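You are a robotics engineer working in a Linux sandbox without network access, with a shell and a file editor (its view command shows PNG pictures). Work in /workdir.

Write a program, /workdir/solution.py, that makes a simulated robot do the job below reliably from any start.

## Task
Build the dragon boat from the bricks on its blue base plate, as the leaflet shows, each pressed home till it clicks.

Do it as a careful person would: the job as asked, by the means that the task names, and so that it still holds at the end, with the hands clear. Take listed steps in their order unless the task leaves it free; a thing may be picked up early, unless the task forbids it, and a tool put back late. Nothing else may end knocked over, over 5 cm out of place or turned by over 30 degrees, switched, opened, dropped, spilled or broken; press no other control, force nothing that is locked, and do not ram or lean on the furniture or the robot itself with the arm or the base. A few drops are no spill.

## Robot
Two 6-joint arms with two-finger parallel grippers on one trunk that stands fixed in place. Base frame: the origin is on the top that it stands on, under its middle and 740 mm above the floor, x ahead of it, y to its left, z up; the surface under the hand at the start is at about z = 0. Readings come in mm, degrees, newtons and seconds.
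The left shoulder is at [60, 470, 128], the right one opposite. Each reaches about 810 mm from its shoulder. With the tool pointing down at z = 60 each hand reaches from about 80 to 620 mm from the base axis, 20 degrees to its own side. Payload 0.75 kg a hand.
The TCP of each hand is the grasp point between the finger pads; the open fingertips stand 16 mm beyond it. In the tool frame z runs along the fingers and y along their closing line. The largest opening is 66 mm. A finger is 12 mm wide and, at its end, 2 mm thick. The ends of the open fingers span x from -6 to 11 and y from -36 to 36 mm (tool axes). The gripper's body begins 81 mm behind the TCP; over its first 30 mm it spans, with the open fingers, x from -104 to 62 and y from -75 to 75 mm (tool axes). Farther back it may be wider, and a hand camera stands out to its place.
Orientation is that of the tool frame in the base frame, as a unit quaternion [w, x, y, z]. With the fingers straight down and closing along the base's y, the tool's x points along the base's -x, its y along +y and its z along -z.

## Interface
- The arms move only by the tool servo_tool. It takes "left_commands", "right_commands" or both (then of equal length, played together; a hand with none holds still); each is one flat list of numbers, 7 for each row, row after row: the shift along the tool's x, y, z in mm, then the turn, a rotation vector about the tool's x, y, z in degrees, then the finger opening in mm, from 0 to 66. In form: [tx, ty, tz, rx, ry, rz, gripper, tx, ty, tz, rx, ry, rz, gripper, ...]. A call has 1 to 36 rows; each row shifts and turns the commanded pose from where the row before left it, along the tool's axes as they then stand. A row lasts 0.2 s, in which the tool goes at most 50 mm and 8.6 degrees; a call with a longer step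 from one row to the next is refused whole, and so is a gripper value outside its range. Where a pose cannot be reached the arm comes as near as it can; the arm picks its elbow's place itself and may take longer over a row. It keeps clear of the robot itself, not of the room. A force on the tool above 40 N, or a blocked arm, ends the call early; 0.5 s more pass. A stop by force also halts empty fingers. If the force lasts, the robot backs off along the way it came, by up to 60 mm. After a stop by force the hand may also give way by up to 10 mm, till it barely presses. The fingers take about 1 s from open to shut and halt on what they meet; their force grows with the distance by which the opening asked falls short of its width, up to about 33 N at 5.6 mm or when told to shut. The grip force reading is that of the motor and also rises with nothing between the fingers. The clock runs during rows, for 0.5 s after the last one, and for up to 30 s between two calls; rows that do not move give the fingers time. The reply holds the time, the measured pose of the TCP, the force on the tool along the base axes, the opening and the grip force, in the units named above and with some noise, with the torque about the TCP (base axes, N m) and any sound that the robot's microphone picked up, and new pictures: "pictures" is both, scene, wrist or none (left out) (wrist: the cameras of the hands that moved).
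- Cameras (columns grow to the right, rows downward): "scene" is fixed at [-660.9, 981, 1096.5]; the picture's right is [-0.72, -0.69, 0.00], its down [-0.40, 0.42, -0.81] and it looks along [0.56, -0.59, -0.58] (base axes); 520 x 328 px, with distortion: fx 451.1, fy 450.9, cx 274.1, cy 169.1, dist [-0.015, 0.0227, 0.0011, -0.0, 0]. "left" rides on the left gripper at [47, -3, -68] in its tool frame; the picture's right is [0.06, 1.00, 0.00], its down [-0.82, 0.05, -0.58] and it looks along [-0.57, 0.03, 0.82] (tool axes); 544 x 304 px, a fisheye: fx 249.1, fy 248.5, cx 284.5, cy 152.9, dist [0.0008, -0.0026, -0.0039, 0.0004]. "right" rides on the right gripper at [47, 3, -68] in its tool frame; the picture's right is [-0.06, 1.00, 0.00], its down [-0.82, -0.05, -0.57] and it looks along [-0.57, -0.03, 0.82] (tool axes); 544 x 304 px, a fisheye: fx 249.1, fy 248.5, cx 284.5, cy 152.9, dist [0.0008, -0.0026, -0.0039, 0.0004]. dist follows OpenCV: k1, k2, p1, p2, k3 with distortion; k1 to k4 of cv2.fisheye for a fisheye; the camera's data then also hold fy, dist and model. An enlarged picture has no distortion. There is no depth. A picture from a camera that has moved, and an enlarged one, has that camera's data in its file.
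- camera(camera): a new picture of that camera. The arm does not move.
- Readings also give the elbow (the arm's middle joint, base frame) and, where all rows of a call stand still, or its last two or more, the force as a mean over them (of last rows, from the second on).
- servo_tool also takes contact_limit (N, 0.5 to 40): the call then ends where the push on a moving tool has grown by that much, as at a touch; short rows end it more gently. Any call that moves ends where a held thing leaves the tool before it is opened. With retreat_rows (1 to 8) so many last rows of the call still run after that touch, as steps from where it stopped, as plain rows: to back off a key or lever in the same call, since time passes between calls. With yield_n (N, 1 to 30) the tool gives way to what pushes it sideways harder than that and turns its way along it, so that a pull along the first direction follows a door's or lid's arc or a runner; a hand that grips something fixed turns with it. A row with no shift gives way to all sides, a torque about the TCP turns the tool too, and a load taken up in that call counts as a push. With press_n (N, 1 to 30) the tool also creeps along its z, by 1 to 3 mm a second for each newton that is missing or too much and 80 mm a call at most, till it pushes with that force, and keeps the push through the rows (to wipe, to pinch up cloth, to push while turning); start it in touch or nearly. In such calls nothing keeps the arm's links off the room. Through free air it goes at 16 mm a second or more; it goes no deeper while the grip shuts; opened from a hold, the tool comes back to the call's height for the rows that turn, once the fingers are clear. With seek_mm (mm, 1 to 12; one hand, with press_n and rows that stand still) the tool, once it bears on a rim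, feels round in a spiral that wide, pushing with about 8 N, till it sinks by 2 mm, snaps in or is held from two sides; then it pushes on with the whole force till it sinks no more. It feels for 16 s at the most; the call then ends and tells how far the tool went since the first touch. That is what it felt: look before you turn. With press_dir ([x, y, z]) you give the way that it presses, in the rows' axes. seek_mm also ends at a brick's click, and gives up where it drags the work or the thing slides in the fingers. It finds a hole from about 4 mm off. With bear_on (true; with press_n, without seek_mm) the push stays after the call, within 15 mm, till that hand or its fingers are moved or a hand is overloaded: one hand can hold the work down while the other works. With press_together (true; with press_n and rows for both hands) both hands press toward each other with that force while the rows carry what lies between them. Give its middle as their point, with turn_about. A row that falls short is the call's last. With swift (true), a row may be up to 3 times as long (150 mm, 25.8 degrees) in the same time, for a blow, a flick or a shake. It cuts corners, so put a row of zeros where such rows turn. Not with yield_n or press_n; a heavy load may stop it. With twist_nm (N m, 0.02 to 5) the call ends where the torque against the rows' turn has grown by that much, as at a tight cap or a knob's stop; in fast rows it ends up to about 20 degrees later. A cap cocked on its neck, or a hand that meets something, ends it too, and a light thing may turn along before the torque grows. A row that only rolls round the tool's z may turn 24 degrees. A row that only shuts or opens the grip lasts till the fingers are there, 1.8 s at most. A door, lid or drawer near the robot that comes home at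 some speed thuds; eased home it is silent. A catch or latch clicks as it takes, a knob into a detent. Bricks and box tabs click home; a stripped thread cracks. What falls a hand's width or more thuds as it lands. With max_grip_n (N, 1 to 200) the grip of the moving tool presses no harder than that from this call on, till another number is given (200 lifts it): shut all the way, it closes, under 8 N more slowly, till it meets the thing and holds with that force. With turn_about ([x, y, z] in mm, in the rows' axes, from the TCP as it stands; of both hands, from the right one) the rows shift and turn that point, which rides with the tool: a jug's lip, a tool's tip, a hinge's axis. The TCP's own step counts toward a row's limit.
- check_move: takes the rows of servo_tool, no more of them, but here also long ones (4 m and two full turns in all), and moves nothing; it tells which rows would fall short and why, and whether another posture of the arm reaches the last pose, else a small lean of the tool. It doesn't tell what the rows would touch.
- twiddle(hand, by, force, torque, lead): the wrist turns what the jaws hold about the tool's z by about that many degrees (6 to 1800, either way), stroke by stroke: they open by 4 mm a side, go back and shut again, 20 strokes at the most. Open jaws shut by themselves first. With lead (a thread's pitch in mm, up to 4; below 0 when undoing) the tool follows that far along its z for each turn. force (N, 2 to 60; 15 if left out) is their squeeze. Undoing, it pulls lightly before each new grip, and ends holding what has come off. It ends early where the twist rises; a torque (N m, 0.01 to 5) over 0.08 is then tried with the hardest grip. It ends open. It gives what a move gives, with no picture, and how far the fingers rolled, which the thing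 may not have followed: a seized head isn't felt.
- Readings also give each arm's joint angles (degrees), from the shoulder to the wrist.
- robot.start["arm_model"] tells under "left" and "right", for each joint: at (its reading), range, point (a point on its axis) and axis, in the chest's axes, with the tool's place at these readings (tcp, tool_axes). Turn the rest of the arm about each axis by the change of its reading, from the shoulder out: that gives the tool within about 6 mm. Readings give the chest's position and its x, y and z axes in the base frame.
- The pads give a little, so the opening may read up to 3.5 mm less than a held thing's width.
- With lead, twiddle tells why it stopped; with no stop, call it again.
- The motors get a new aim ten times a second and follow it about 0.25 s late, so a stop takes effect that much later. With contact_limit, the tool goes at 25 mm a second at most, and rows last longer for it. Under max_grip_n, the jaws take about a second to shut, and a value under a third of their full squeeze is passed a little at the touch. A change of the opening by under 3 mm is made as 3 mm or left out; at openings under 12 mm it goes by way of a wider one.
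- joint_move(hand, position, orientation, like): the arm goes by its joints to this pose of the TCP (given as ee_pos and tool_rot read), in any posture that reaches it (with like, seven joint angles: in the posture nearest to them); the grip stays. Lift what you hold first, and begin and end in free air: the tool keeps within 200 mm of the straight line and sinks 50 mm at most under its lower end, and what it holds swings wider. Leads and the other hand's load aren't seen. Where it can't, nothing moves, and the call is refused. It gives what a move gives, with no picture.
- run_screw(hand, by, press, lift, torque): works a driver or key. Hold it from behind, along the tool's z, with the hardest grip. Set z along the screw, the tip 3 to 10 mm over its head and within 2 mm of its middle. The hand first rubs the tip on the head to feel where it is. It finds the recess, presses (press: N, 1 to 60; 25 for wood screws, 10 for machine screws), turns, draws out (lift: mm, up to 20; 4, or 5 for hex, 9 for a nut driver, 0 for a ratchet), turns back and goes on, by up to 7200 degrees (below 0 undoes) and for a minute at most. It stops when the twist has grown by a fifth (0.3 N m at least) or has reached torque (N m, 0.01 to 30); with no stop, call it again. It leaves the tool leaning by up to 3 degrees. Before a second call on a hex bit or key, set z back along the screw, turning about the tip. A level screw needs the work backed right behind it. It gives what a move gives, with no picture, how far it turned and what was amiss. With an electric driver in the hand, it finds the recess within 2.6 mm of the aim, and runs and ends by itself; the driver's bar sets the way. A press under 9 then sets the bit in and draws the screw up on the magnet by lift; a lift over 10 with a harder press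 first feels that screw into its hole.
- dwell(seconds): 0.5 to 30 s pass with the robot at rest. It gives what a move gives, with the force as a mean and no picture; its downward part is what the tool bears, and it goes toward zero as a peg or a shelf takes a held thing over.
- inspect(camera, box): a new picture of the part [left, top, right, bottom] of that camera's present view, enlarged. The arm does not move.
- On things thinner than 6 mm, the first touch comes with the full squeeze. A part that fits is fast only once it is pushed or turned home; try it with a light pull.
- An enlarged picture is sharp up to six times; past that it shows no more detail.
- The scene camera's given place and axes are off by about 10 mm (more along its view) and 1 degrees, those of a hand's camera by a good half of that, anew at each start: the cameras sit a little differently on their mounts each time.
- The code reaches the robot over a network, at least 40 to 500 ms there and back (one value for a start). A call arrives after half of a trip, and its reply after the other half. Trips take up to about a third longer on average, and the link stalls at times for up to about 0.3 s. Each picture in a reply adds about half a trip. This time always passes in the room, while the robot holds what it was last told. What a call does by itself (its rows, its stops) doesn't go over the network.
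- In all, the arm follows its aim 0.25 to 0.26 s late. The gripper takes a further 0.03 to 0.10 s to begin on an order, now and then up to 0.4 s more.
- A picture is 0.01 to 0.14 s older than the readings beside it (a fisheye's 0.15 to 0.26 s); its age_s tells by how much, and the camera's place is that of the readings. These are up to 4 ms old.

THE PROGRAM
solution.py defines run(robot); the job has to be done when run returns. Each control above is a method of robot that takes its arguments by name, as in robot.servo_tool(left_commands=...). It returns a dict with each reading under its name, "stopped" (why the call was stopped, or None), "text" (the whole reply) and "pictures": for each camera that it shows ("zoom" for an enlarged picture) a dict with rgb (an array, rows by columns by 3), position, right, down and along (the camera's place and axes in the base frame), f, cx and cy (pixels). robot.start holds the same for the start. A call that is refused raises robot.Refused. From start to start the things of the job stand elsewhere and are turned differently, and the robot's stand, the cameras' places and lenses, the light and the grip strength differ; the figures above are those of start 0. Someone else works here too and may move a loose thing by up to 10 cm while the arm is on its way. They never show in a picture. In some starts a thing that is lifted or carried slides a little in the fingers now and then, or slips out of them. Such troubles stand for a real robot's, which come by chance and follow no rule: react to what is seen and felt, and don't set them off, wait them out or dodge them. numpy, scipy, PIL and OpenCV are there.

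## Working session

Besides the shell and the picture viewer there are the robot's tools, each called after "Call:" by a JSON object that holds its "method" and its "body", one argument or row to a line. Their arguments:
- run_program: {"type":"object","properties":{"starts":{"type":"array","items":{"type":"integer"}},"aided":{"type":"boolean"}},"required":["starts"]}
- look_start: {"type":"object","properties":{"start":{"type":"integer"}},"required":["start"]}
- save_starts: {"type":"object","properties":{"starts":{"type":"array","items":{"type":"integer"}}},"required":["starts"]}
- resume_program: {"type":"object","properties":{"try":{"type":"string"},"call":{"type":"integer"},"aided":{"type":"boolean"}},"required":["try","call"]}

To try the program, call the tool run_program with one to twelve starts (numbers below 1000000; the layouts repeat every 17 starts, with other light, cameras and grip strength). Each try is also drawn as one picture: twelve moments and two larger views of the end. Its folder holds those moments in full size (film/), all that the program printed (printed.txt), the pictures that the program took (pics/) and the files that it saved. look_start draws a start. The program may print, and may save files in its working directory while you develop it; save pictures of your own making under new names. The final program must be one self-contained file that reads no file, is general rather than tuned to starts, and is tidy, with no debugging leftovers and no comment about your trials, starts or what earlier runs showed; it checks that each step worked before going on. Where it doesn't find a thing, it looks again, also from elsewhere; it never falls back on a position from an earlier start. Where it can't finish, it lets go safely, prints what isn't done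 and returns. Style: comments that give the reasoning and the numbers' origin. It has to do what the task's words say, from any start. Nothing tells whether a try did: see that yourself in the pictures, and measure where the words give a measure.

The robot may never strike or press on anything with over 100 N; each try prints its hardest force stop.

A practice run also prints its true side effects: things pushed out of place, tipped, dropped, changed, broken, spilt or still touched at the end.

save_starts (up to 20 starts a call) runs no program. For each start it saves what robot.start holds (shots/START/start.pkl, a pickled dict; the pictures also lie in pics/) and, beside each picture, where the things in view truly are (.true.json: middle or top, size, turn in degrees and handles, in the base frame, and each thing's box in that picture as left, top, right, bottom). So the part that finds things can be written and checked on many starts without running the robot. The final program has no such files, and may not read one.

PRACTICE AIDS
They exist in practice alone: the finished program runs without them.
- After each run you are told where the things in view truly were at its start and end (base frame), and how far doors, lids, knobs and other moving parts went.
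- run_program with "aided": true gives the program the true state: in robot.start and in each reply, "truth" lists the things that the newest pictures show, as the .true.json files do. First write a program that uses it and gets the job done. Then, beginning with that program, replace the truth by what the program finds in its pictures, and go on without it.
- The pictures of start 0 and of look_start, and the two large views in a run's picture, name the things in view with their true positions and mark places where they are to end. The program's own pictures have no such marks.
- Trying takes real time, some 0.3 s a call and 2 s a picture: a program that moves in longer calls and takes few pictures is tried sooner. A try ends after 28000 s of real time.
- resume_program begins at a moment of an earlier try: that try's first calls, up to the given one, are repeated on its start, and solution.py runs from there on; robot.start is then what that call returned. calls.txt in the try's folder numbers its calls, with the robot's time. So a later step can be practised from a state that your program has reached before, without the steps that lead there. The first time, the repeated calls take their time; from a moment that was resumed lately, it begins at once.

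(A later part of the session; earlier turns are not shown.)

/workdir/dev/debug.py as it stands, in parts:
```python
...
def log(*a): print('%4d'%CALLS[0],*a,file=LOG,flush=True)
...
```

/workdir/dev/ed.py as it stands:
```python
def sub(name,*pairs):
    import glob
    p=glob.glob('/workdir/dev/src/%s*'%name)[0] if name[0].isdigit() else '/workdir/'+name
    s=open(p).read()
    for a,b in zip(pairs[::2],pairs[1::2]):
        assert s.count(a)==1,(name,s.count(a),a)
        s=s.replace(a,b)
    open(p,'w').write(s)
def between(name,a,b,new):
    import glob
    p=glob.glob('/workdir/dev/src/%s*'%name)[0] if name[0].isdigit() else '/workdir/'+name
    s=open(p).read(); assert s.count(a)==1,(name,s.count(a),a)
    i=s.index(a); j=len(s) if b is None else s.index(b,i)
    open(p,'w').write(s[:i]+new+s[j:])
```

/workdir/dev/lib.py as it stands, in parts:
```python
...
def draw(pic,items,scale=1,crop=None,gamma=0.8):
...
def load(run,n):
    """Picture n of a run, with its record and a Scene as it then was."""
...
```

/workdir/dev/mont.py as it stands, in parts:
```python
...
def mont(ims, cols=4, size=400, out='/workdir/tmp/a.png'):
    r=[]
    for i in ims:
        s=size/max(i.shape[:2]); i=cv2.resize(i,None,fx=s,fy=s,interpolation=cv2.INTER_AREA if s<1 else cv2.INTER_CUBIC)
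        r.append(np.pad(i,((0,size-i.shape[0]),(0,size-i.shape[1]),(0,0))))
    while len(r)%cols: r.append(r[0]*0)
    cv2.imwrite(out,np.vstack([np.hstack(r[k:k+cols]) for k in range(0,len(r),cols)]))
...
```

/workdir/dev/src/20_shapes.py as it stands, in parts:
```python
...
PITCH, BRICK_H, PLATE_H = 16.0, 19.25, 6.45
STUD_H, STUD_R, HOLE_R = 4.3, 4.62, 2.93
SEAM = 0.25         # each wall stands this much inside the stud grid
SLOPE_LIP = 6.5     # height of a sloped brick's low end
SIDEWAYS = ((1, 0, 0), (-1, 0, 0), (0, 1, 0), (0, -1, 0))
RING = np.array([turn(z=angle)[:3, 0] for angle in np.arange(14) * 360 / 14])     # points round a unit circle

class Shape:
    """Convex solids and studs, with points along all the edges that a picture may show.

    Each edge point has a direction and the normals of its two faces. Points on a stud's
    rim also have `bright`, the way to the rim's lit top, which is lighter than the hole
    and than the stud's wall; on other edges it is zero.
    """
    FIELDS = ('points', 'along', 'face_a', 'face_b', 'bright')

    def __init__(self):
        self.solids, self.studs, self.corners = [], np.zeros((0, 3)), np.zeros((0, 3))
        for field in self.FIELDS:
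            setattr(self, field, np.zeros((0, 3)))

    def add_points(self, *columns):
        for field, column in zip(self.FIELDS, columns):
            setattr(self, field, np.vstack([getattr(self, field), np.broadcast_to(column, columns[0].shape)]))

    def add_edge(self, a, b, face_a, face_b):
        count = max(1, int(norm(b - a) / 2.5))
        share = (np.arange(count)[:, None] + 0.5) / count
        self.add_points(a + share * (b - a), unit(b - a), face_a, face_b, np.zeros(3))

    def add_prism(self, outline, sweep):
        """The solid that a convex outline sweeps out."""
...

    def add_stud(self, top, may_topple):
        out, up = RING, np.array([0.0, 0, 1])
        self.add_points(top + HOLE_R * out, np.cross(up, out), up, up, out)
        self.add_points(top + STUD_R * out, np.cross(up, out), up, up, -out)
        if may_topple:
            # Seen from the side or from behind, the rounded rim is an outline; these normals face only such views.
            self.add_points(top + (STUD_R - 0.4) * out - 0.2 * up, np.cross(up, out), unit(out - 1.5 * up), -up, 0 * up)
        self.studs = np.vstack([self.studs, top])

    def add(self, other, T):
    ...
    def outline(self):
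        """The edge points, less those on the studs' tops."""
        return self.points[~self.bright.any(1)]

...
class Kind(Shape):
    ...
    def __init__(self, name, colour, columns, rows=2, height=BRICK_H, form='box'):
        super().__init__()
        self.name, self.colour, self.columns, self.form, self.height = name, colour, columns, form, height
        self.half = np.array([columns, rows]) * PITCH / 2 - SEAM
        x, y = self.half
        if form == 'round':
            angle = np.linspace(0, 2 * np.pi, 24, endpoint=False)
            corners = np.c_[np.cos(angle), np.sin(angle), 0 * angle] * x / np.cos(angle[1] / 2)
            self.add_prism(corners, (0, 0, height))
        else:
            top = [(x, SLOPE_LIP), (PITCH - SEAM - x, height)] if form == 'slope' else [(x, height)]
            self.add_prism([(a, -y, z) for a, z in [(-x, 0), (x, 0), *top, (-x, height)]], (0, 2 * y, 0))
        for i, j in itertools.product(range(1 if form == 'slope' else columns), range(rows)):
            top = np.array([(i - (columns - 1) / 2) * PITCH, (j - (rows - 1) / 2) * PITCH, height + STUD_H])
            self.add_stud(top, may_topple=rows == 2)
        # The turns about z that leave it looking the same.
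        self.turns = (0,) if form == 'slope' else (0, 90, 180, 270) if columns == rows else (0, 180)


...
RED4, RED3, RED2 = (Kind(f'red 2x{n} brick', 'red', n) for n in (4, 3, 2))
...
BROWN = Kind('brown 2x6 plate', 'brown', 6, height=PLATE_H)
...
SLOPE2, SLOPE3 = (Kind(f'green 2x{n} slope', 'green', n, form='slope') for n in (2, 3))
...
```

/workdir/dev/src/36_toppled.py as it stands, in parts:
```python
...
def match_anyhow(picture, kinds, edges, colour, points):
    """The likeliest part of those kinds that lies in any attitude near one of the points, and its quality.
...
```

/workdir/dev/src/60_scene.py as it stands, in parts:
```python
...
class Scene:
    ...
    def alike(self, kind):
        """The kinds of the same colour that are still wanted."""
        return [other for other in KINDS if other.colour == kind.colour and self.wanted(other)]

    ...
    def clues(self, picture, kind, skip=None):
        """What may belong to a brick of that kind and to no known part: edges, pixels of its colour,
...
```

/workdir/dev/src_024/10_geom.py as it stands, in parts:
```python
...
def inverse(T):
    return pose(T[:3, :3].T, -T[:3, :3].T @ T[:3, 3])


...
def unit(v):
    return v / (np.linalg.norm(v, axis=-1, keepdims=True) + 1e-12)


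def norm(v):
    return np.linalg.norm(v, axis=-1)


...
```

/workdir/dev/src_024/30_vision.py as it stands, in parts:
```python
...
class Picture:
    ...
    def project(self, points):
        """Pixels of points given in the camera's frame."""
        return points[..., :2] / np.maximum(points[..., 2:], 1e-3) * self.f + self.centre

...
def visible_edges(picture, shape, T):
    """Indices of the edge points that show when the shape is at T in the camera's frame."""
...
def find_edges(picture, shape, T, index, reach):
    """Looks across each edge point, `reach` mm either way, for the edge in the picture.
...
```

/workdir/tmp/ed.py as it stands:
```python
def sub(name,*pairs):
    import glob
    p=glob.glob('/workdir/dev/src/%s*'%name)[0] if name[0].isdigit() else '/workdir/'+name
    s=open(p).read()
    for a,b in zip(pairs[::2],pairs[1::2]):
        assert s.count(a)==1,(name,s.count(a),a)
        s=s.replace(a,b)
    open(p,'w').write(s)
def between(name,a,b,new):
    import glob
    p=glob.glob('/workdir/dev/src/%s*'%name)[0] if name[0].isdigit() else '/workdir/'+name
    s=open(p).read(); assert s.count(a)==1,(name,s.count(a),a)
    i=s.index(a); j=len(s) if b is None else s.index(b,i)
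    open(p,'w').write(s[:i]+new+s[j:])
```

```bash
cd /workdir; cat dev/lib.py; cat dev/show.py; for s in 58 42 19; do echo == $s; grep -v "rub\|rel\|push\|bear\|touch\|click" runs/027_start$s/log.txt | tail -42 | cut -c1-170 | head -30; done
```

```text
import glob,pickle,sys,time,json
exec(''.join(open(f).read() for f in sorted(glob.glob('/workdir/dev/src/[1-8]*.py'))))
sys.path.insert(0,'/workdir/dev')
from mont import mont
np.set_printoptions(precision=2,suppress=True,linewidth=200)
def draw(pic,items,scale=1,crop=None,gamma=0.8):
    im=np.clip((pic.rgb[...,::-1]/255.)**gamma*255,0,255).astype(np.uint8)
    im=cv2.resize(im,None,fx=scale,fy=scale,interpolation=cv2.INTER_CUBIC); allp=[]
    for it in items:
        sh,T=it[:2]; idx=visible_edges(pic,sh,T); uv=(pic.project(apply(T,sh.points[idx]))+0.5)*scale-0.5; allp.append(uv)
        for u in uv: cv2.circle(im,tuple((u*16).astype(int)),10,(255,0,255) if getattr(sh,'colour','')not in('red','blue') else (0,255,255),-1,cv2.LINE_AA,4)
    if crop:
        uv=np.vstack(allp); a=np.maximum(uv.min(0)-crop,0).astype(int); b=(uv.max(0)+crop).astype(int); im=im[a[1]:b[1],a[0]:b[0]]
    return im
KN={k.name:k for k in KINDS+(BASE,)}
def load(run,n):
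    """Picture n of a run, with its record and a Scene as it then was."""
    if run not in METAS: METAS[run]=pickle.load(open('/workdir/runs/%s/meta.pkl'%run,'rb'))
    m=METAS[run][n]; e=m['eye']
    p=Picture(dict(rgb=cv2.imread('/workdir/runs/%s/p%04d.jpg'%(run,n))[...,::-1].copy(),f=m['f'],cx=m['c'][0],cy=m['c'][1],right=e[:3,0],down=e[:3,1],along=e[:3,2],position=e[:3,3]))
    for side in (1,-1): p.cover(apply(inverse(m['mount']),np.vstack([finger_corners(m['opening'],side,b) for b in (0,60)])))
    sc=Scene(); sc.plate=m['plate']; sc.mat=m['mat']; sc.loose=[Part(KN[k],T) for k,T in m['loose']]
    for _ in range(m["built"]): q=Part(sc.todo[0][0],np.eye(4)); sc.loose.append(q); sc.add_built(q)
    return p,m,sc
METAS={}
def show(run,n,scale=1):
    p,m,sc=load(run,n); E=inverse(p.eye)
    items=[(q.kind,E@q.T) for q in sc.loose]+([(sc.boat,E@sc.plate)] if sc.plate is not None else [])
    if m['load'] and m['load'][0] in KN: items.append((KN[m['load'][0]],inverse(m['mount'])@m['load'][1]))
    im=draw(p,items,scale); cv2.putText(im,'%s %d'%(run,n),(5,20),0,0.6,(0,0,255),2); return im
# show.py cols size run:n,n ...
import sys; sys.path.insert(0,'/workdir/dev')
from lib import *
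mont([show(a.split(':')[0],int(n)) for a in sys.argv[3:] for n in a.split(':')[1].split(',')],int(sys.argv[1]),int(sys.argv[2]))
== 58
 570   again brown 2x6 plate [276.6 -50.9  80.4] [ 1.  -0.1  0.1] -> None
 576   again brown 2x6 plate [283.8 -37.8   2.2] [ 1.  -0.1 -0.2] -> None
 578   again brown 2x6 plate [277.2 -54.2  24.1] [-0.5  0.  -0.9] -> ('brown 2x6 plate', array([276.3, -53.1,  21. ]), array([ 0.8, -0.1,  0.5]))
 578   searched []
 578   !! take the brown 2x6 plate cannot be reached where it was seen
 582 find_boat [223.3  -0.3   9.7   0.2   0.  -89.8]
 582 search ['brown 2x6 plate'] [276.3 -53.1  21. ]
 587   again brown 2x6 plate [279.3 -40.3  47.3] [ 1.  -0.1  0.1] -> None
 590   again brown 2x6 plate [272.8 -75.8  78.8] [ 1.  -0.1  0.1] -> None
 592   again brown 2x6 plate [272.8 -60.  105.2] [ 1.  -0.1  0.1] -> None
 596   again brown 2x6 plate [285.3 -40.6  10.1] [ 1.  -0.1 -0.2] -> None
 598   again brown 2x6 plate [278.1 -59.2  33.8] [ 0.3  0.3 -0.9] -> None
 600   again brown 2x6 plate [286.4 -79.6  60.4] [ 1.  -0.1 -0.2] -> None
 604   again brown 2x6 plate [268.9 -72.3  45.3] [-1.   0.1 -0.2] -> None
 606   again brown 2x6 plate [252.9 -49.9 112.4] [-1.   0.1 -0.2] -> None
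 609   again brown 2x6 plate [280.5 -51.9  12.4] [-0.8  0.1 -0.5] -> None
 613   again brown 2x6 plate [269.2 -78.6  73.5] [-1.   0.1  0. ] -> None
 617   again brown 2x6 plate [256.7 -67.8  73.2] [ 0.9 -0.1  0.3] -> ('brown 2x6 plate', array([253.4, -55.1,  72.8]), array([-0.9,  0.1, -0.4]))
 617   searched []
 621   again brown 2x6 plate [253.4 -55.1  72.8] [-0.9  0.1 -0.4] -> None
 627   !! take the brown 2x6 plate is not where it was seen
 631 find_boat [223.1   0.    9.8   0.2   0.1 -89.8]
 631 search ['brown 2x6 plate'] [250.7 -54.1  79.3]
 636   again brown 2x6 plate [262.4 -71.9 119.4] [-1.   0.1 -0.1] -> None
 638   again brown 2x6 plate [275.7 -26.6  24.4] [-1.   0.1 -0.1] -> None
 640   again brown 2x6 plate [266.8 -61.3  93.6] [ 1.  -0.1  0.2] -> None
 645   again brown 2x6 plate [268.4 -73.8  45.9] [-0.9  0.1 -0.3] -> None
 647   again brown 2x6 plate [260.8 -46.   74.4] [-1.   0.1 -0.3] -> None
 649   again brown 2x6 plate [273.  -46.6  36.4] [-1.  -0.  -0.3] -> None
 653   again brown 2x6 plate [292.  -26.1  -6. ] [-0.8  0.1 -0.6] -> None
== 42
 508   searched []
 508   !! take the brown 2x6 plate cannot be reached where it was seen
 512 find_boat [222.9   0.7   8.6   0.    0.2 -89.6]
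 512 search ['brown 2x6 plate'] [ 169.2 -105.8   18.3]
 516   again brown 2x6 plate [ 168.5 -107.8   19.6] [-0.1 -0.4 -0.9] -> ('brown 2x6 plate', array([ 167.6, -108.4,   23. ]), array([ 0.3,  0.3, -0.9]))
 516   searched []
 519   again brown 2x6 plate [ 167.6 -108.4   23. ] [ 0.3  0.3 -0.9] -> ('brown 2x6 plate', array([ 169.4, -106.8,   19.8]), array([ 0.6,  0.7, -0.5]))
 519   !! take the brown 2x6 plate looks otherwise from close by
 526 find_boat [222.4   0.7   8.6  -0.1   0.1 -89.7]
 526   !! take the brown 2x6 plate cannot be reached where it was seen
 528 find_boat [222.4   0.8   8.6  -0.1   0.1 -89.6]
 528 search ['brown 2x6 plate'] [ 169.4 -106.8   19.8]
 533   again brown 2x6 plate [162.9 -97.8  47.4] [0.6 0.8 0.1] -> ('brown 2x6 plate', array([ 171.4, -106.9,   17.1]), array([ 0.5,  0.7, -0.5]))
 533   searched []
 533   !! take the brown 2x6 plate cannot be reached where it was seen
 537 find_boat [222.1   0.6   8.6  -0.2   0.2 -89.6]
 537 search ['brown 2x6 plate'] [ 171.4 -106.9   17.1]
 542   again brown 2x6 plate [ 167.  -107.2    2.6] [-0.2 -0.3 -0.9] -> ('brown 2x6 plate', array([ 169.6, -106.5,   16.9]), array([ 0., -0., -1.]))
 542   searched []
 542   !! take the brown 2x6 plate cannot be reached where it was seen
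 546 find_boat [222.9   0.6   8.4  -0.    0.2 -89.6]
 546 search ['brown 2x6 plate'] [ 169.6 -106.5   16.9]
 551   again brown 2x6 plate [ 166.2 -106.    20.1] [-0.1 -0.4 -0.9] -> ('brown 2x6 plate', array([ 169.2, -106.4,   15.8]), array([-0. , -0.1, -1. ]))
 551   searched []
 551   !! take the brown 2x6 plate cannot be reached where it was seen
 555 find_boat [222.1   0.4   8.7  -0.3   0.2 -89.6]
 555 search ['brown 2x6 plate'] [ 169.2 -106.4   15.8]
 561   again brown 2x6 plate [156.  -98.8  33.7] [ 0.8  0.3 -0.5] -> None
 563   again brown 2x6 plate [ 166.1 -106.4   19.1] [-0.1 -0.4 -0.9] -> ('brown 2x6 plate', array([ 166.6, -104.8,   16. ]), array([-0. , -0.1, -1. ]))
 563   searched []
== 19
 720   searched []
 720   !! take the brown 2x6 plate cannot be reached where it was seen
 724 find_boat [222.   -0.9   9.2   0.3  -0.2 -90.4]
 724 search ['brown 2x6 plate'] [ 516.2 -160.5  -39.6]
 729   again brown 2x6 plate [ 489.7 -188.5    6.5] [1.  0.  0.1] -> None
 733   again brown 2x6 plate [ 488.9 -145.8    7.5] [1. 0. 0.] -> None
 735   again brown 2x6 plate [488.8 -61.9 -25.4] [1. 0. 0.] -> None
 739   again brown 2x6 plate [ 492.4 -180.5   -4.6] [1.  0.  0.2] -> None
 743   again brown 2x6 plate [ 492.5 -181.7   -4.4] [1.  0.  0.3] -> ('brown 2x6 plate', array([ 519.8, -155.8,  -43.1]), array([0.8, 0. , 0.5]))
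 743   searched []
 743   !! take the brown 2x6 plate cannot be reached where it was seen
 747 find_boat [221.9  -1.    9.2   0.3  -0.2 -90.4]
 747 search ['brown 2x6 plate'] [ 519.8 -155.8  -43.1]
 752   again brown 2x6 plate [ 489.6 -184.7    7.7] [1.  0.  0.1] -> None
 756   again brown 2x6 plate [ 489.3 -151.9   17.9] [1. 0. 0.] -> None
 758   again brown 2x6 plate [488.9 -71.9 -30.2] [1. 0. 0.] -> None
 762   again brown 2x6 plate [ 492.4 -181.    -3.2] [1.  0.  0.2] -> None
 766   again brown 2x6 plate [ 478.1 -174.9   51.1] [1.  0.  0.3] -> None
 768   again brown 2x6 plate [ 492.2 -156.6   -4. ] [1.  0.  0.2] -> None
 770   again brown 2x6 plate [493.9 -64.6  -2.1] [-1.  -0.  -0.2] -> None
 774   again brown 2x6 plate [ 485.7 -190.    34.2] [1.  0.  0.1] -> None
 778   again brown 2x6 plate [ 506.7 -173.4  -24.7] [-0.9 -0.  -0.4] -> ('brown 2x6 plate', array([ 514.3, -158. ,  -35.3]), array([0.8, 0. , 0.5]))
 778   searched []
 778   !! take the brown 2x6 plate cannot be reached where it was seen
 782 find_boat [222.2  -1.    9.1   0.4  -0.2 -90.5]
 782 search ['brown 2x6 plate'] [ 514.3 -158.   -35.3]
 787   again brown 2x6 plate [ 493.6 -182.6    6.3] [-1.  -0.  -0.1] -> None
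 789   again brown 2x6 plate [488.4 -76.1   6.8] [1.  0.  0.1] -> None
 793   again brown 2x6 plate [489.4 -64.  -26.6] [1. 0. 0.] -> None
 797   again brown 2x6 plate [ 492.2 -178.3   -4.1] [1.  0.  0.3] -> None
```

```bash
cd /workdir; ls runs/027_start58 | grep -v "^p0" ; python dev/show.py 4 400 027_start58:578,582 027_start42:516,519 027_start19:724 027_start46:271 027_start31:607,650; for s in 20 22 46 31; do grep -n "DROP\|search\|!!" runs/027_start$s/log.txt | tail -8| cut -c1-150; done
```

```text
calls.txt
film
film.png
log.txt
meta.pkl
pics
printed.txt
solution.py
56: 236   !! watch the boat is not where it was seen
96: 366 DROP yellow 2x4 brick 0.4 [ 334.  -114.5   81.1]
97: 368   !! step dropped on purpose
99: 373 search ['yellow 2x4 brick'] [ 331.9 -116.7  107.8]
100: 451   searched ['yellow 2x4 brick']
101: 451   !! step no yellow 2x4 brick is to be found
39: 162   searched []
73: 252 DROP yellow 2x4 brick 0.85 [222.9 -15.6  77.7]
74: 254   !! step dropped on purpose
76: 260 search ['yellow 2x4 brick'] [222.4 -16.4 105.1]
81: 349   searched ['yellow 2x4 brick']
99: 386 search ['yellow 2x4 brick'] None
100: 443   searched ['yellow 2x4 brick']
101: 443   !! step no yellow 2x4 brick is to be found
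58: 282 search ['red 2x4 brick'] None
60: 289   searched []
63: 293   !! take the red 2x4 brick looks otherwise from close by
67: 329   !! take the fingers do not get down to the red 2x4 brick
71: 337   !! take the red 2x4 brick looks otherwise from close by
73: 342 search ['red 2x4 brick'] None
80: 414   searched ['red 2x4 brick']
81: 414   !! step no red 2x4 brick is to be found
203: 604   searched []
206: 607   !! take the green 2x2 slope looks otherwise from close by
208: 613 search ['green 2x2 slope'] None
210: 648   searched []
213: 650   !! take the green 2x2 slope looks otherwise from close by
215: 656 search ['green 2x2 slope'] None
218: 719   searched ['green 2x2 slope']
219: 719   !! step no green 2x2 slope is to be found
```

View /workdir/tmp/a.png

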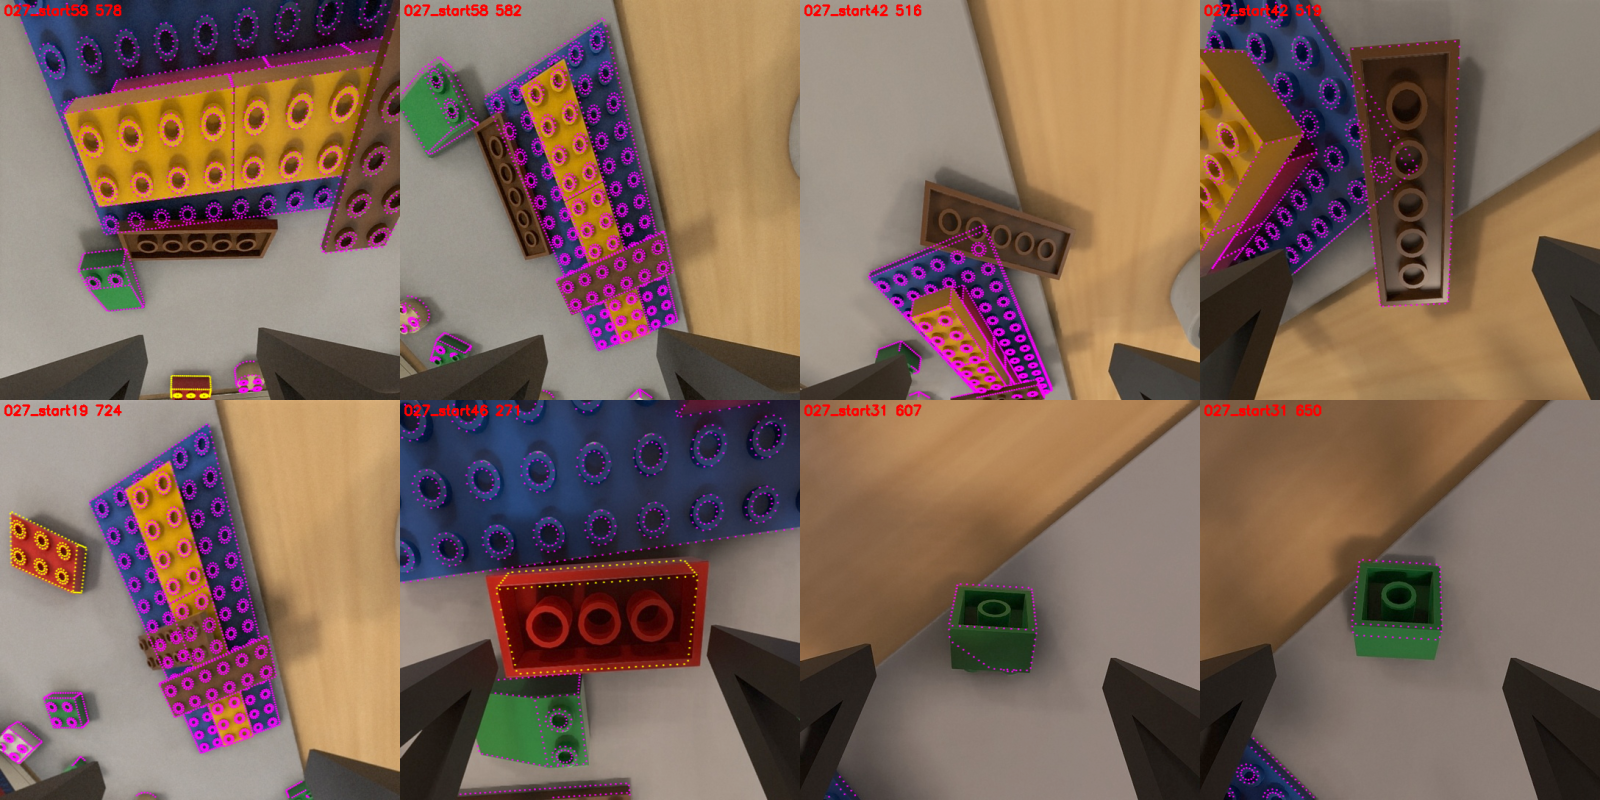

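```bash
cd /workdir; ls runs | tr '\n' ' '; echo; cat runs/0{18,19,20,21,22,23,24,25,26,27}*/log.txt 2>/dev/null | grep "send" | sed 's/^ *[0-9]* *send *//; s/t[0-9]* //; s/[0-9.]\+/N/g' | cut -c1-130 | sort | uniq -c | sort -rn | head -30; grep -l "left the\|leaves the\|slipped" runs/*/log.txt
```

```text
002_start2 003_start2 004_start7 005_start0 005_start2 005_start7 006_start7 007_start1 007_start11 007_start4 007_start7 007_start8 007_start9 008_start0 008_start10 008_start12 008_start13 008_start14 008_start15 008_start16 008_start2 008_start3 008_start5 008_start6 009_start0 010_start0 010_start7 011_start0 012_start0 013_start0 014_start0 015_start0 016_start0 016_start1 016_start2 016_start3 016_start4 016_start5 016_start6 016_start7 016_start8 017_start11 017_start16 017_start5 017_start7 017_start9 018_start0 019_start0 019_start2 019_start3 019_start5 020_start0 020_start10 020_start2 020_start3 020_start5 020_start6 021_start18 021_start21 021_start24 021_start25 021_start26 021_start28 021_start29 021_start33 023_start21 023_start25 024_start21 024_start30 024_start31 024_start33 024_start35 024_start41 024_start42 024_start43 024_start45 024_start46 025_start31 026_start31 027_start19 027_start20 027_start22 027_start31 027_start33 027_start42 027_start46 027_start58 
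    293 servo_tool ['heard: click']
      8 servo_tool ['heard: pop']
      4 {} F [N, -N, N] g N ['the left upper arm leant on something, up to N N']
      3 {'press_n': N, 'seek_mm': N} F [N, N, N] g N ['the right tool went since the first touch: [-N, N, -N]']
      3 {'press_n': N, 'seek_mm': N} F [-N, N, N] g N ['the right tool went since the first touch: [-N, N, -N]']
      3 {'press_n': N, 'seek_mm': N} F [-N, -N, N] g N ['the right tool went since the first touch: [N, N, -N]']
      2 {} F [N, -N, N] g N ['heard: click']
      2 {} F [-N, N, N] g N ['stopped in row N (left hand): the force on the tool passed its limit at N N (the readings are from after the
      2 {'press_n': N, 'seek_mm': N} F [N, N, N] g N ['the right tool went since the first touch: [-N, -N, -N]', 'heard: click', 'stopped 
      2 {'press_n': N, 'seek_mm': N} F [-N, N, -N] g N ['the left tool went since the first touch: [-N, N, -N]', 'heard: click', 'stopped 
      1 {} F [N, N, N] g N ['heard: pop']
      1 {} F [N, N, N] g N ['heard: click']
      1 {} F [N, -N, N] g N ['heard: pop']
      1 {} F [N, -N, -N] g N ['stopped in row N (left hand): the held thing left the tool; the commanded pose is now the measured one']
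      1 {} F [N, -N, -N] g N ['heard: click']
      1 {} F [-N, N, N] g N ['heard: pop']
      1 {} F [-N, N, N] g N ['heard: click']
      1 {} F [-N, N, -N] g N ['the left upper arm leant on something, up to N N']
      1 {} F [-N, N, -N] g N ['the left upper arm leant on something, up to N N', 'heard: thud']
      1 {} F [-N, N, -N] g N ['stopped in row N (right hand): the force on the tool passed its limit at N N (the readings are from after t
      1 {} F [-N, N, -N] g N ['stopped in row N (left hand): the force on the tool passed its limit at N N (the readings are from after th
      1 {} F [-N, -N, N] g N ['stopped in row N (right hand): the force on the tool passed its limit at N N (the readings are from after t
      1 {} F [-N, -N, N] g N ['heard: click, pop', ]
      1 {'press_n': N, 'seek_mm': N} F [N, N, N] g N ['the right tool went since the first touch: [N, N, -N]']
      1 {'press_n': N, 'seek_mm': N} F [N, N, N] g N ['the right tool went since the first touch: [-N, N, -N]', 'heard: click, click', 'st
      1 {'press_n': N, 'seek_mm': N} F [N, N, N] g N ['the right tool went since the first touch: [-N, N, -N]', 'heard: click', 'stopped i
      1 {'press_n': N, 'seek_mm': N} F [N, N, N] g N ['the right tool went since the first touch: [-N, -N, -N]', 'heard: pop, click', 'sto
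      1 {'press_n': N, 'seek_mm': N} F [N, -N, N] g N ['the right tool went since the first touch: [N, N, -N]']
      1 {'press_n': N, 'seek_mm': N} F [N, -N, N] g N ['the right tool went since the first touch: [N, -N, N]']
      1 {'press_n': N, 'seek_mm': N} F [N, -N, N] g N ['the right tool went since the first touch: [N, -N, -N]']
runs/019_start3/log.txt
runs/024_start46/log.txt
```

```bash
cd /workdir; grep -v "rub\|rel \[\|push\|bear\|touch\|click" runs/027_start58/log.txt | awk '$1>=385 && $1<=490' | cut -c1-170
```

```text
 386     held [-0.3 -0.1  1.1 -0.   0.1] q 0.93 g 31.1
 387 DROP brown 2x6 plate 0.4 [315.1 -63.7 101.3]
 389   !! step dropped on purpose
 394 find_boat [223.   -0.7   9.8   0.2   0.  -90. ]
 394 search ['brown 2x6 plate'] [313.9 -66.4 132.7]
 399   again brown 2x6 plate [282.5 -28.3 -12.1] [-0.6 -0.5 -0.6] -> None
 401   again brown 2x6 plate [284.1 -77.1  33.7] [ 1.  -0.1 -0. ] -> None
 404   again brown 2x6 plate [284.2 -60.6  23.1] [-0.6 -0.6 -0.6] -> None
 409   again brown 2x6 plate [289.9 -34.5   8. ] [ 0.9 -0.1 -0.3] -> None
 412   again brown 2x6 plate [276.1 -45.5   8.2] [-0.7  0.6 -0.4] -> ('brown 2x6 plate', array([274.9, -51.5,   6.7]), array([-0.4,  0. , -0.9]))
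 412   searched []
 412 take right green 2x3 slope [314.9 -82.2  10.4] studs [-0.  0.  1.] yaw -90 tilt 0 rel -0
 425     held [ 1.6  0.1  1.2 -0.1 -0.3] q 0.87 g 30.7
 425 put_down right green 2x3 slope
 425    spot [309.9 -86.4   9.1] lean 0 -> 0
 432 take right green 2x3 slope [310.5 -86.   10.1] studs [0. 0. 1.] yaw -90 tilt -0 rel -0
 443     held [-0.8  0.1  0.5 -0.4 -0.2] q 0.90 g 30.7
 443 put_down right green 2x3 slope
 443    spot [309.9 -88.8   9.1] lean 0 -> 0
 449 take right green 2x3 slope [310.  -89.4  10.1] studs [0. 0. 1.] yaw -90 tilt 0 rel -0
 462     held [ 0.2  0.1  0.3 -0.  -0.2] q 0.90 g 30.7
 462 put_down right green 2x3 slope
 462    spot [309.9 -97.8   9.1] lean 0 -> 0
 468 take right green 2x3 slope [310.7 -98.   10. ] studs [0. 0. 1.] yaw -90 tilt 0 rel -0
 480     held [ 0.9  0.1  0.1  0.3 -0.1] q 0.87 g 30.7
 480 put_down right green 2x3 slope
 480    spot [ 307.1 -120.1    9. ] lean 0 -> 0
 486   !! take the brown 2x6 plate cannot be reached where it was seen
 490 find_boat [223.2  -0.7   9.5   0.2  -0.  -89.8]
 490 search ['brown 2x6 plate'] [274.9 -51.5   6.7]
```

```bash
cd /workdir; grep -n -B6 -A12 "left the\|leaves the\|slipped" runs/024_start46/log.txt | cut -c1-200 | head -50; grep -n -B3 -A3 "left the\|leaves the\|slipped" runs/019_start3/log.txt | cut -c1-200; cat runs/0{20,21,23,24,25,26,27}*/printed.txt | grep -v "dropped on purpose" | sed 's/(.*//' | cut -c1-110| sort | uniq -c | sort -rn | head -40
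```

```text
166- 467   !! take the fingers did not close properly on the green 2x2 slope
167- 471 find_boat [207.1   5.6   9.3  -0.1  -0.2 -92. ]
168- 471 take left green 2x2 slope [436.  264.    9.8] up [ 0. -0.  1.] yaw 153 tilt 0 rel -0
169- 482   !! take the fingers did not close properly on the green 2x2 slope
170- 486 find_boat [206.9   6.1   9.3  -0.   -0.  -92. ]
171- 486 take left green 2x2 slope [434.7 264.8   9.6] up [0. 0. 1.] yaw 152 tilt -0 rel -0
172: 503    send servo_tool t1130 ['stopped in row 4 (left hand): the held thing left the tool; the commanded pose is now the measured one']
173: 503   !! take stopped in row 4 (left hand): the held thing left the tool; the commanded pose is now the measured one
174- 508 find_boat [206.8   6.    9.1  -0.1  -0.  -92. ]
175- 508 search ['green 2x2 slope'] [432.4 265.3  66.5]
176- 510   searched []
177- 510 take left green 2x2 slope [414.3 275.    8.4] up [ 0. -0.  1.] yaw 149 tilt 0 rel -0
178- 521     held [0.1 0.1 0.6 0.2 0.2] q 0.85 g 30.5
179- 521 press left green 2x2 slope
180- 524     rel [-0.2  1.7 28.7  0.   0.2  0.2] hand [0.  0.1 0.6 0.1 0.5] q 0.88 0.91 plate [206.5   5.5   9.2 -92. ]
181- 528     rel [ 0.3  0.2  7.5 -0.1  0.2  0. ] hand [0.1 0.2 0.6 0.1 0.7] q 0.89 0.91 plate [206.5   5.4   9.  -92. ]
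182- 529    touch F [1.3, -0.9, 8.2]
183- 530     rel [ 2.1  0.2  3.7 -0.2  0.4  0.3] hand [0.1 0.2 0.7 0.4 0.8] q 0.89 0.92 plate [206.7   5.4   9.4 -92. ]
184- 531    rub * [-3.1 -0.3] -> [-0.4 -0.4  2.8 -0.3] lead [ 0.2  0.3 -0. ]
185- 532    send servo_tool t1193 ['heard: click']
49- 266 find_boat [186.2   3.   18.3   6.5  -1.5 -90.1]
50- 266   plate [186.2   3.   18.3   6.5  -1.5 -90.1]
51- 266 carry_plate [186.2   3.   18.3   6.5  -1.5 -90.1] [185.   0.   9.   0.   0. -90.]
52: 296    send {} t694 F [0.6, -0.8, -2.9] g 29.9 ['stopped in row 7 (left hand): the held thing left the tool; the commanded pose is now the measured one']
53: 296   !! carry_plate stopped in row 7 (left hand): the held thing left the tool; the commanded pose is now the measured one
54- 300 find_boat [192.6   8.3  20.5  11.4 -11.  -88. ]
55- 302 cpu 30
     56 Trying again: the boat is not where it was seen.
     24 Trying again: a call was refused 
     21 Trying again: the brown 2x6 plate cannot be reached where it was seen.
     13 Not finished: stopped for development.
     11 The dragon boat is built.
      7 Trying again: the green 2x2 brick does not go home.
      6 Trying again: the orange 1x2 brick lies otherwise than it was seen.
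      5 Trying again: the white 2x2 brick is not where it was seen.
      5 Still to be put on: red 2x4 brick, yellow 2x4 brick, yellow 2x4 brick, yellow 2x4 brick, brown 2x6 plate, brow
      4 Trying again: the brown 2x6 plate looks otherwise from close by.
      4 Trying again: the brown 2x6 plate is not where it was seen.
      4 Still to be put on: brown 2x6 plate, green 2x2 brick, white 2x2 brick, white 2x2 brick, green 2x2 brick, green
      4 Not finished: too many tries have come to nothing.
      3 Trying again: the red 2x4 brick looks otherwise from close by.
      3 Trying again: the green 2x2 slope looks otherwise from close by.
      3 Still to be put on: red 2x4 brick, red 2x2 brick, red 2x4 brick, yellow 2x4 brick, yellow 2x4 brick, yellow 2x
      2 Trying again: the yellow 2x4 brick is not where it was seen.
      2 Trying again: the red 2x4 brick is not where it was seen.
      2 Trying again: the fingers do not get down to the red 2x4 brick.
      2 Trying again: the fingers did not close properly on the green 2x2 slope.
      2 Still to be put on: yellow 2x4 brick, brown 2x6 plate, brown 2x6 plate, green 2x2 brick, white 2x2 brick, whit
      2 Still to be put on: green 2x2 slope, beige round brick, beige round brick, green 2x2 brick, orange 1x2 brick, 
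      2 Still to be put on: brown 2x6 plate, brown 2x6 plate, green 2x2 brick, white 2x2 brick, white 2x2 brick, green
      2 Not finished: no yellow 2x4 brick is to be found.
      1 TypeError: 'NoneType' object is not subscriptable
      1 Trying again: the yellow 2x4 brick has slid in the fingers.
      1 Trying again: the yellow 2x4 brick does not go home.
      1 Trying again: the red 2x2 brick has slid in the fingers.
      1 Trying again: the red 2x2 brick does not go home.
      1 Trying again: the orange 1x2 brick does not go home.
      1 Trying again: the orange 1x2 brick does not find its studs.
      1 Trying again: the green 2x2 slope lies otherwise than it was seen.
      1 Trying again: the green 2x2 slope is not where it was seen.
      1 Trying again: the green 2x2 slope does not go home.
      1 Trying again: the green 2x2 brick looks otherwise from close by.
      1 Trying again: the green 2x2 brick is not where it was seen.
      1 Trying again: the fingers do not get down to the brown 2x6 plate.
      1 Trying again: stopped in row 5 
      1 Trying again: stopped in row 4 
      1 Trying again: stopped in row 34 
```

```bash
cd /workdir; cat > tmp/u1.py <<'E'
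exec(open('/workdir/dev/lib.py').read())
ims=[]
for run,n in (('027_start46',271),('027_start42',519),('027_start31',650)):
    p,m,sc=load(run,n); ims.append(np.clip((p.rgb[...,::-1]/255.)**0.6*255,0,255).astype(np.uint8))
ims=[cv2.resize(ims[0][200:400,100:440],None,fx=2.4,fy=2.4,interpolation=cv2.INTER_CUBIC),cv2.resize(ims[1][40:430,170:380],None,fx=2,fy=2,interpolation=cv2.INTER_CUBIC),cv2.resize(ims[2][200:370,190:350],None,fx=4,fy=4,interpolation=cv2.INTER_CUBIC)]
H=max(i.shape[0] for i in ims)
cv2.imwrite('tmp/a.png',np.hstack([np.pad(i,((0,H-i.shape[0]),(0,0),(0,0))) for i in ims]))
E
python tmp/u1.py; python - <<'E'
import glob,re
for s in (20,22):
    print(open(glob.glob('/workdir/runs/027_start%d/log.txt'%s)[0]).read()[-900:])
E
```

```text
-1.2 -4.7 10.1]
 342    rub   [-2.5 -0.7] -> [0.6 0.7 4.3 0.1] lead [ 0.3 -1.3 -0.2] F [-2.4 -9.6  6.9]
 343    rub   [-0.9 -1.1] -> [0.3 0.3 3.1 0.1] lead [ 0.6 -0.7 -0.3] F [ 1.6 -0.3  9.4]
 344    push 14 F [-1.4, -1.7, 18.7] [ 0.3  0.3  2.7 -0.1] fast 4 t779
 345    send servo_tool t781 ['heard: click']
 345    push 20 F [-1.4, -3.6, 20.4] [ 0.2  0.3 -0.1 -0.1] fast 5 t781
 349   BUILT 5 [-0.2 -0.   0.2 -0.   0.1 -0. ] fast 5 t787 0.86
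 349 take right yellow 2x4 brick [ 426.  -141.9    8.5] studs [-0. -0.  1.] yaw 33 tilt -0 rel -0
 365     held [-0.6  0.1  1.4 -0.1 -0. ] q 0.92 g 30.4
 366 DROP yellow 2x4 brick 0.4 [ 334.  -114.5   81.1]
 368   !! step dropped on purpose
 373 find_boat [186.4  -3.4   8.7   0.2   0.  -89.8]
 373 search ['yellow 2x4 brick'] [ 331.9 -116.7  107.8]
 451   searched ['yellow 2x4 brick']
 451   !! step no yellow 2x4 brick is to be found
 451 cpu 116 t1092

.7  4.   0.1] [0.6 5.5 6.9]
 376    touch F [0.6, 5.5, 6.9]
 377     rel [ 2.  -0.7  4.2  0.   0.2  0. ] hand [ 0.7  0.   0.8 -0.  -0.1] q 0.92 0.94 plate [212.3  12.2   9.1 -90.7]
 377    bear 6.0 [ 2.  -0.7  4.2  0. ] [0.6 5.5 6.9]
 378    rub * [-3.  1.] -> [ 1.5 -0.5  4.2  0. ] lead [-0.1 -0.9  0.2] F [-2.  -5.7  5.3]
 379    rub   [-2.   0.7] -> [-0.1  0.   3.7  0. ] lead [-0.2 -0.9  0.2] F [-3.  -4.2  7.1]
 380    rub * [-1.8 -0. ] -> [ 0.   0.   3.5 -0. ] lead [ 0.3 -0.5 -0.2] F [-1.9 -2.8  6.3]
 381    push 14 F [-1.3, -5.1, 17.0] [ 0.1  0.   3.2 -0.1] fast 4 t928
 382    send servo_tool t930 ['heard: click']
 382    push 20 F [-0.1, -1.9, 22.3] [0.4 0.1 0.1 0. ] fast 5 t930
 386   BUILT 5 [-0.1  0.1  0.1 -0.1  0.2  0. ] fast 5 t936 0.94
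 386 search ['yellow 2x4 brick'] None
 443   searched ['yellow 2x4 brick']
 443   !! step no yellow 2x4 brick is to be found
 444 cpu 177 t1116
```

View /workdir/tmp/a.png

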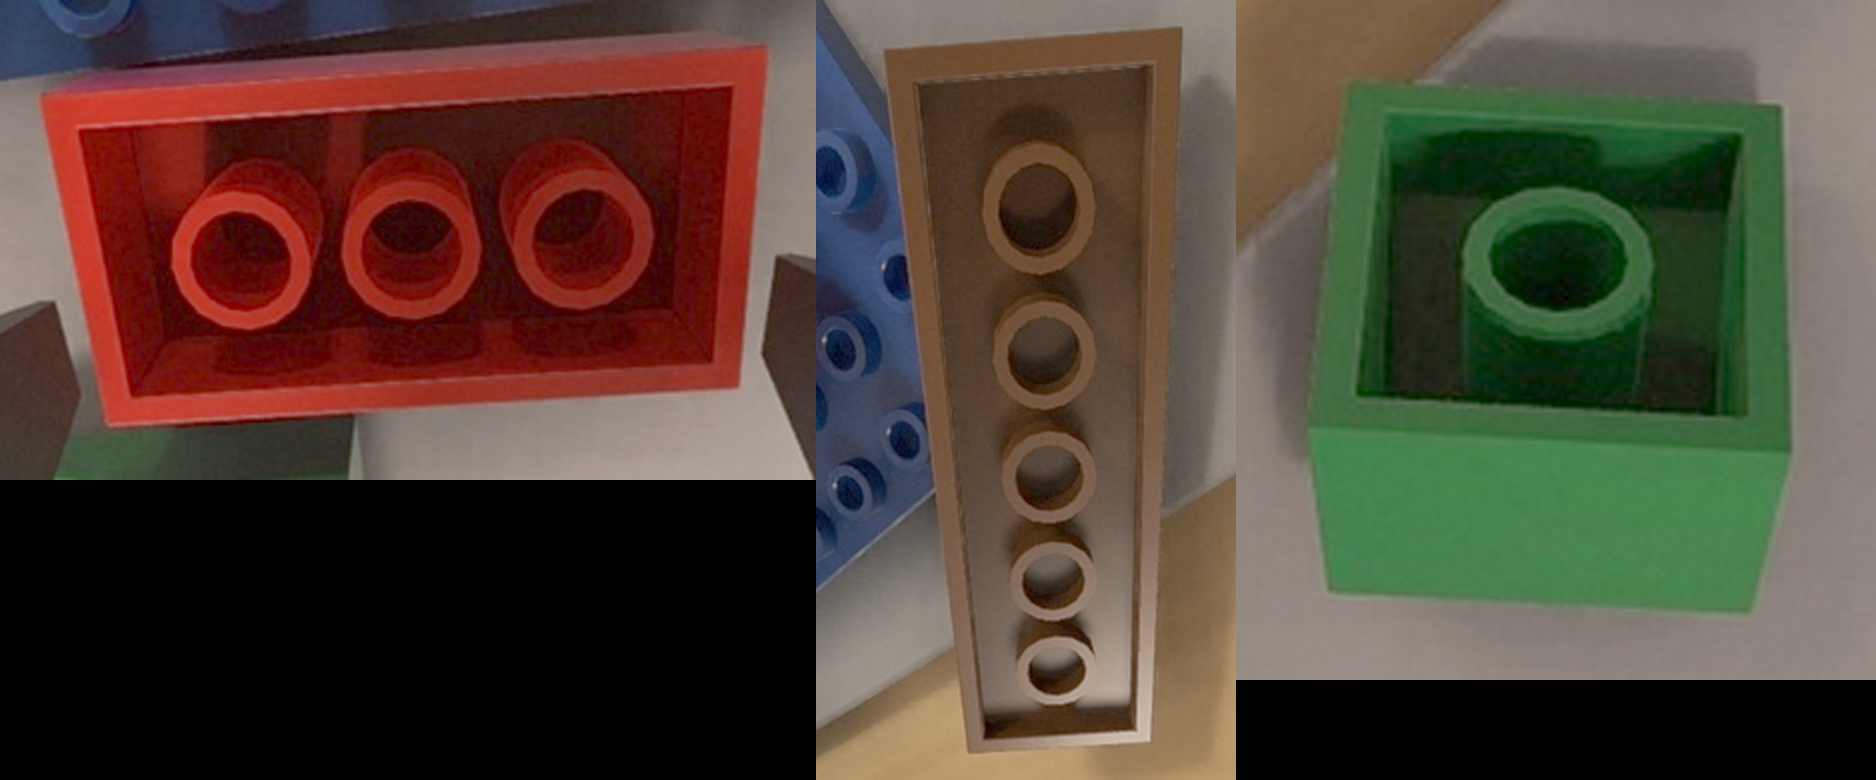

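```bash
cd /workdir; cp -r dev/src dev/src_027
cat > tmp/e.py <<'E'
exec(open('/workdir/dev/ed.py').read())
sub('20','''STUD_H, STUD_R, HOLE_R = 4.3, 4.62, 2.93
''','''STUD_H, STUD_R, HOLE_R = 4.3, 4.62, 2.93
WALL, TUBE_RADII = 2.9, (4.9, 6.55)     # of the hollow underside
''','''    Each edge point has a direction and the normals of its two faces. Points on a stud's
    rim also have `bright`, the way to the rim's lit top, which is lighter than the hole
    and than the stud's wall; on other edges it is zero.
''','''    Each edge point has a direction and the normals of its two faces. Points on the rim of
    a stud, a tube or the hollow underside also have `bright`, the way to the rim's lit top,
    which is lighter than what lies deeper; on other edges it is zero.
''','''    def add_edge(self, a, b, face_a, face_b):''','''    def add_edge(self, a, b, face_a, face_b, bright=(0, 0, 0)):''',
'''face_a, face_b, np.zeros(3))''','''face_a, face_b, bright)''',
'''    def add_stud(self, top, may_topple):
        out, up = RING, np.array([0.0, 0, 1])
        self.add_points(top + HOLE_R * out, np.cross(up, out), up, up, out)
        self.add_points(top + STUD_R * out, np.cross(up, out), up, up, -out)
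        if may_topple:
            # Seen from the side or from behind, the rounded rim is an outline; these normals face only such views.
            self.add_points(top + (STUD_R - 0.4) * out - 0.2 * up, np.cross(up, out), unit(out - 1.5 * up), -up, 0 * up)
        self.studs = np.vstack([self.studs, top])
''','''    def add_rim(self, middle, radii, facing):
        for radius, bright in zip(radii, (RING, -RING)):
            self.add_points(middle + radius * RING, np.cross(UP, RING), facing, facing, bright)

    def add_stud(self, top, may_topple):
        self.add_rim(top, (HOLE_R, STUD_R), UP)
        if may_topple:
            # Seen from the side or from behind, the rounded rim is an outline; these normals face only such views.
            rim = top + (STUD_R - 0.4) * RING - 0.2 * UP
            self.add_points(rim, np.cross(UP, RING), unit(RING - 1.5 * UP), -UP, 0 * UP)
        self.studs = np.vstack([self.studs, top])

    def add_hollow(self, outline, tubes):
        """What shows from below: the walls' inner edge, given anticlockwise, and the tubes."""
        for a, b in zip(outline, np.roll(outline, -1, axis=0)):
            self.add_edge(a, b, -UP, -UP, unit(np.cross(b - a, UP)))
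        for x in tubes:
            self.add_rim([x, 0, 0], TUBE_RADII, -UP)
''','''SIDEWAYS = ((1, 0, 0), (-1, 0, 0), (0, 1, 0), (0, -1, 0))
''','''UP, SIDEWAYS = np.array([0.0, 0, 1]), ((1, 0, 0), (-1, 0, 0), (0, 1, 0), (0, -1, 0))
''','''less those on the studs' tops."""''','''less those on rims."""''',
'''            corners = np.c_[np.cos(angle), np.sin(angle), 0 * angle] * x / np.cos(angle[1] / 2)
            self.add_prism(corners, (0, 0, height))
        else:
''','''            foot = np.c_[np.cos(angle), np.sin(angle), 0 * angle] * x / np.cos(angle[1] / 2)
            self.add_prism(foot, (0, 0, height))
        else:
            foot = np.array([(x, y, 0), (-x, y, 0), (-x, -y, 0), (x, -y, 0)])
''','''            self.add_stud(top, may_topple=rows == 2)
''','''            self.add_stud(top, may_topple=rows == 2)
        if rows == 2:
            self.add_hollow(foot * [1 - WALL / x, 1 - WALL / y, 1], (np.arange(1, columns) - columns / 2) * PITCH)
''')
E
python tmp/e.py; cat > tmp/u2.py <<'E'
exec(open('/workdir/dev/lib.py').read())
ims=[]
for run,n,kind,pt in (('027_start46',271,RED4,(254,-42,21)),('027_start42',519,BROWN,(171,-108,20)),('027_start31',650,SLOPE2,(185,195,15)),('027_start31',607,SLOPE2,(185,195,15)),('027_start58',578,BROWN,(275,-53,21)),('027_start42',516,BROWN,(171,-108,20))):
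    p,m,sc=load(run,n); sc.loose=[q for q in sc.loose if norm(q.middle-pt)>30]
    e,c,_=sc.clues(p,kind); t=time.time()
    f,q=match_anyhow(p,sc.alike(kind),e,c,[np.array(pt,float)])
    print(run,n,f and (f.kind.name,f.middle,f.T[:3,2]),q,time.time()-t)
    if f:
        T=inverse(p.eye)@f.T; k=f.kind; ims.append(draw(p,[(k,T)],2,30))
        idx=visible_edges(p,k,T); idx=idx[k.bright[idx].any(1)&(k.face_a[idx,2]<-0.9)]
        if len(idx):
            pts,across,off,st=find_edges(p,k,T,idx,0.8); mv=p.project(pts+0.1*k.bright[idx]@T[:3,:3].T)-p.project(pts); d=off/((mv*across).sum(1)/0.1)
            r=np.min(norm(k.points[idx][:,None,:2]-np.c_[(np.arange(1,k.columns)-k.columns/2)*16,np.zeros(k.columns-1)]),1)
            print([np.median(d[s]) for s in (abs(r-4.9)<.01,abs(r-6.55)<.01,r>7)])
mont(ims,3,500)
E
python tmp/u2.py
```

```text
027_start46 271 ('red 2x4 brick', array([256.79, -43.9 ,  22.77]), array([-0.02,  0.01, -1.  ])) 0.9758851513300905 1.8329570293426514
[np.float64(-0.18428440843314722), np.float64(0.005456114442192321), np.float64(0.030148407168034984)]
027_start42 519 ('brown 2x6 plate', array([ 167.97, -108.46,   22.51]), array([ 0.36,  0.37, -0.86])) 0.8898821704340919 1.3376028537750244
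[np.float64(-0.22785742977536777), np.float64(0.03863582023305899), np.float64(0.06337375607028814)]
027_start31 650 ('green 2x2 brick', array([181.38, 195.99,  16.58]), array([ 0.48, -0.44, -0.76])) 0.9732912702441817 2.0765366554260254
[np.float64(-0.17920617600027555), np.float64(-0.00936865398565085), np.float64(0.026513610715563095)]
027_start31 607 ('green 2x2 brick', array([181.18, 196.19,  16.61]), array([ 0.48, -0.44, -0.76])) 0.9534132526633516 2.240485429763794
[np.float64(-0.20694920497336722), np.float64(0.0315970370171001), np.float64(0.004936056412597882)]
027_start58 578 ('brown 2x6 plate', array([277.15, -53.23,  23.55]), array([-0.47,  0.02, -0.88])) 0.8997490119887235 1.147158145904541
[np.float64(-0.38454789972298264), np.float64(-0.019370154031283515), np.float64(-0.0063582845363152445)]
027_start42 516 ('brown 2x6 plate', array([ 167.82, -107.96,   22.07]), array([ 0.33,  0.35, -0.87])) 0.8705525792077655 1.3038966655731201
[np.float64(-0.260778354558378), np.float64(0.038450283220737576), np.float64(-0.023705115955313737)]
```

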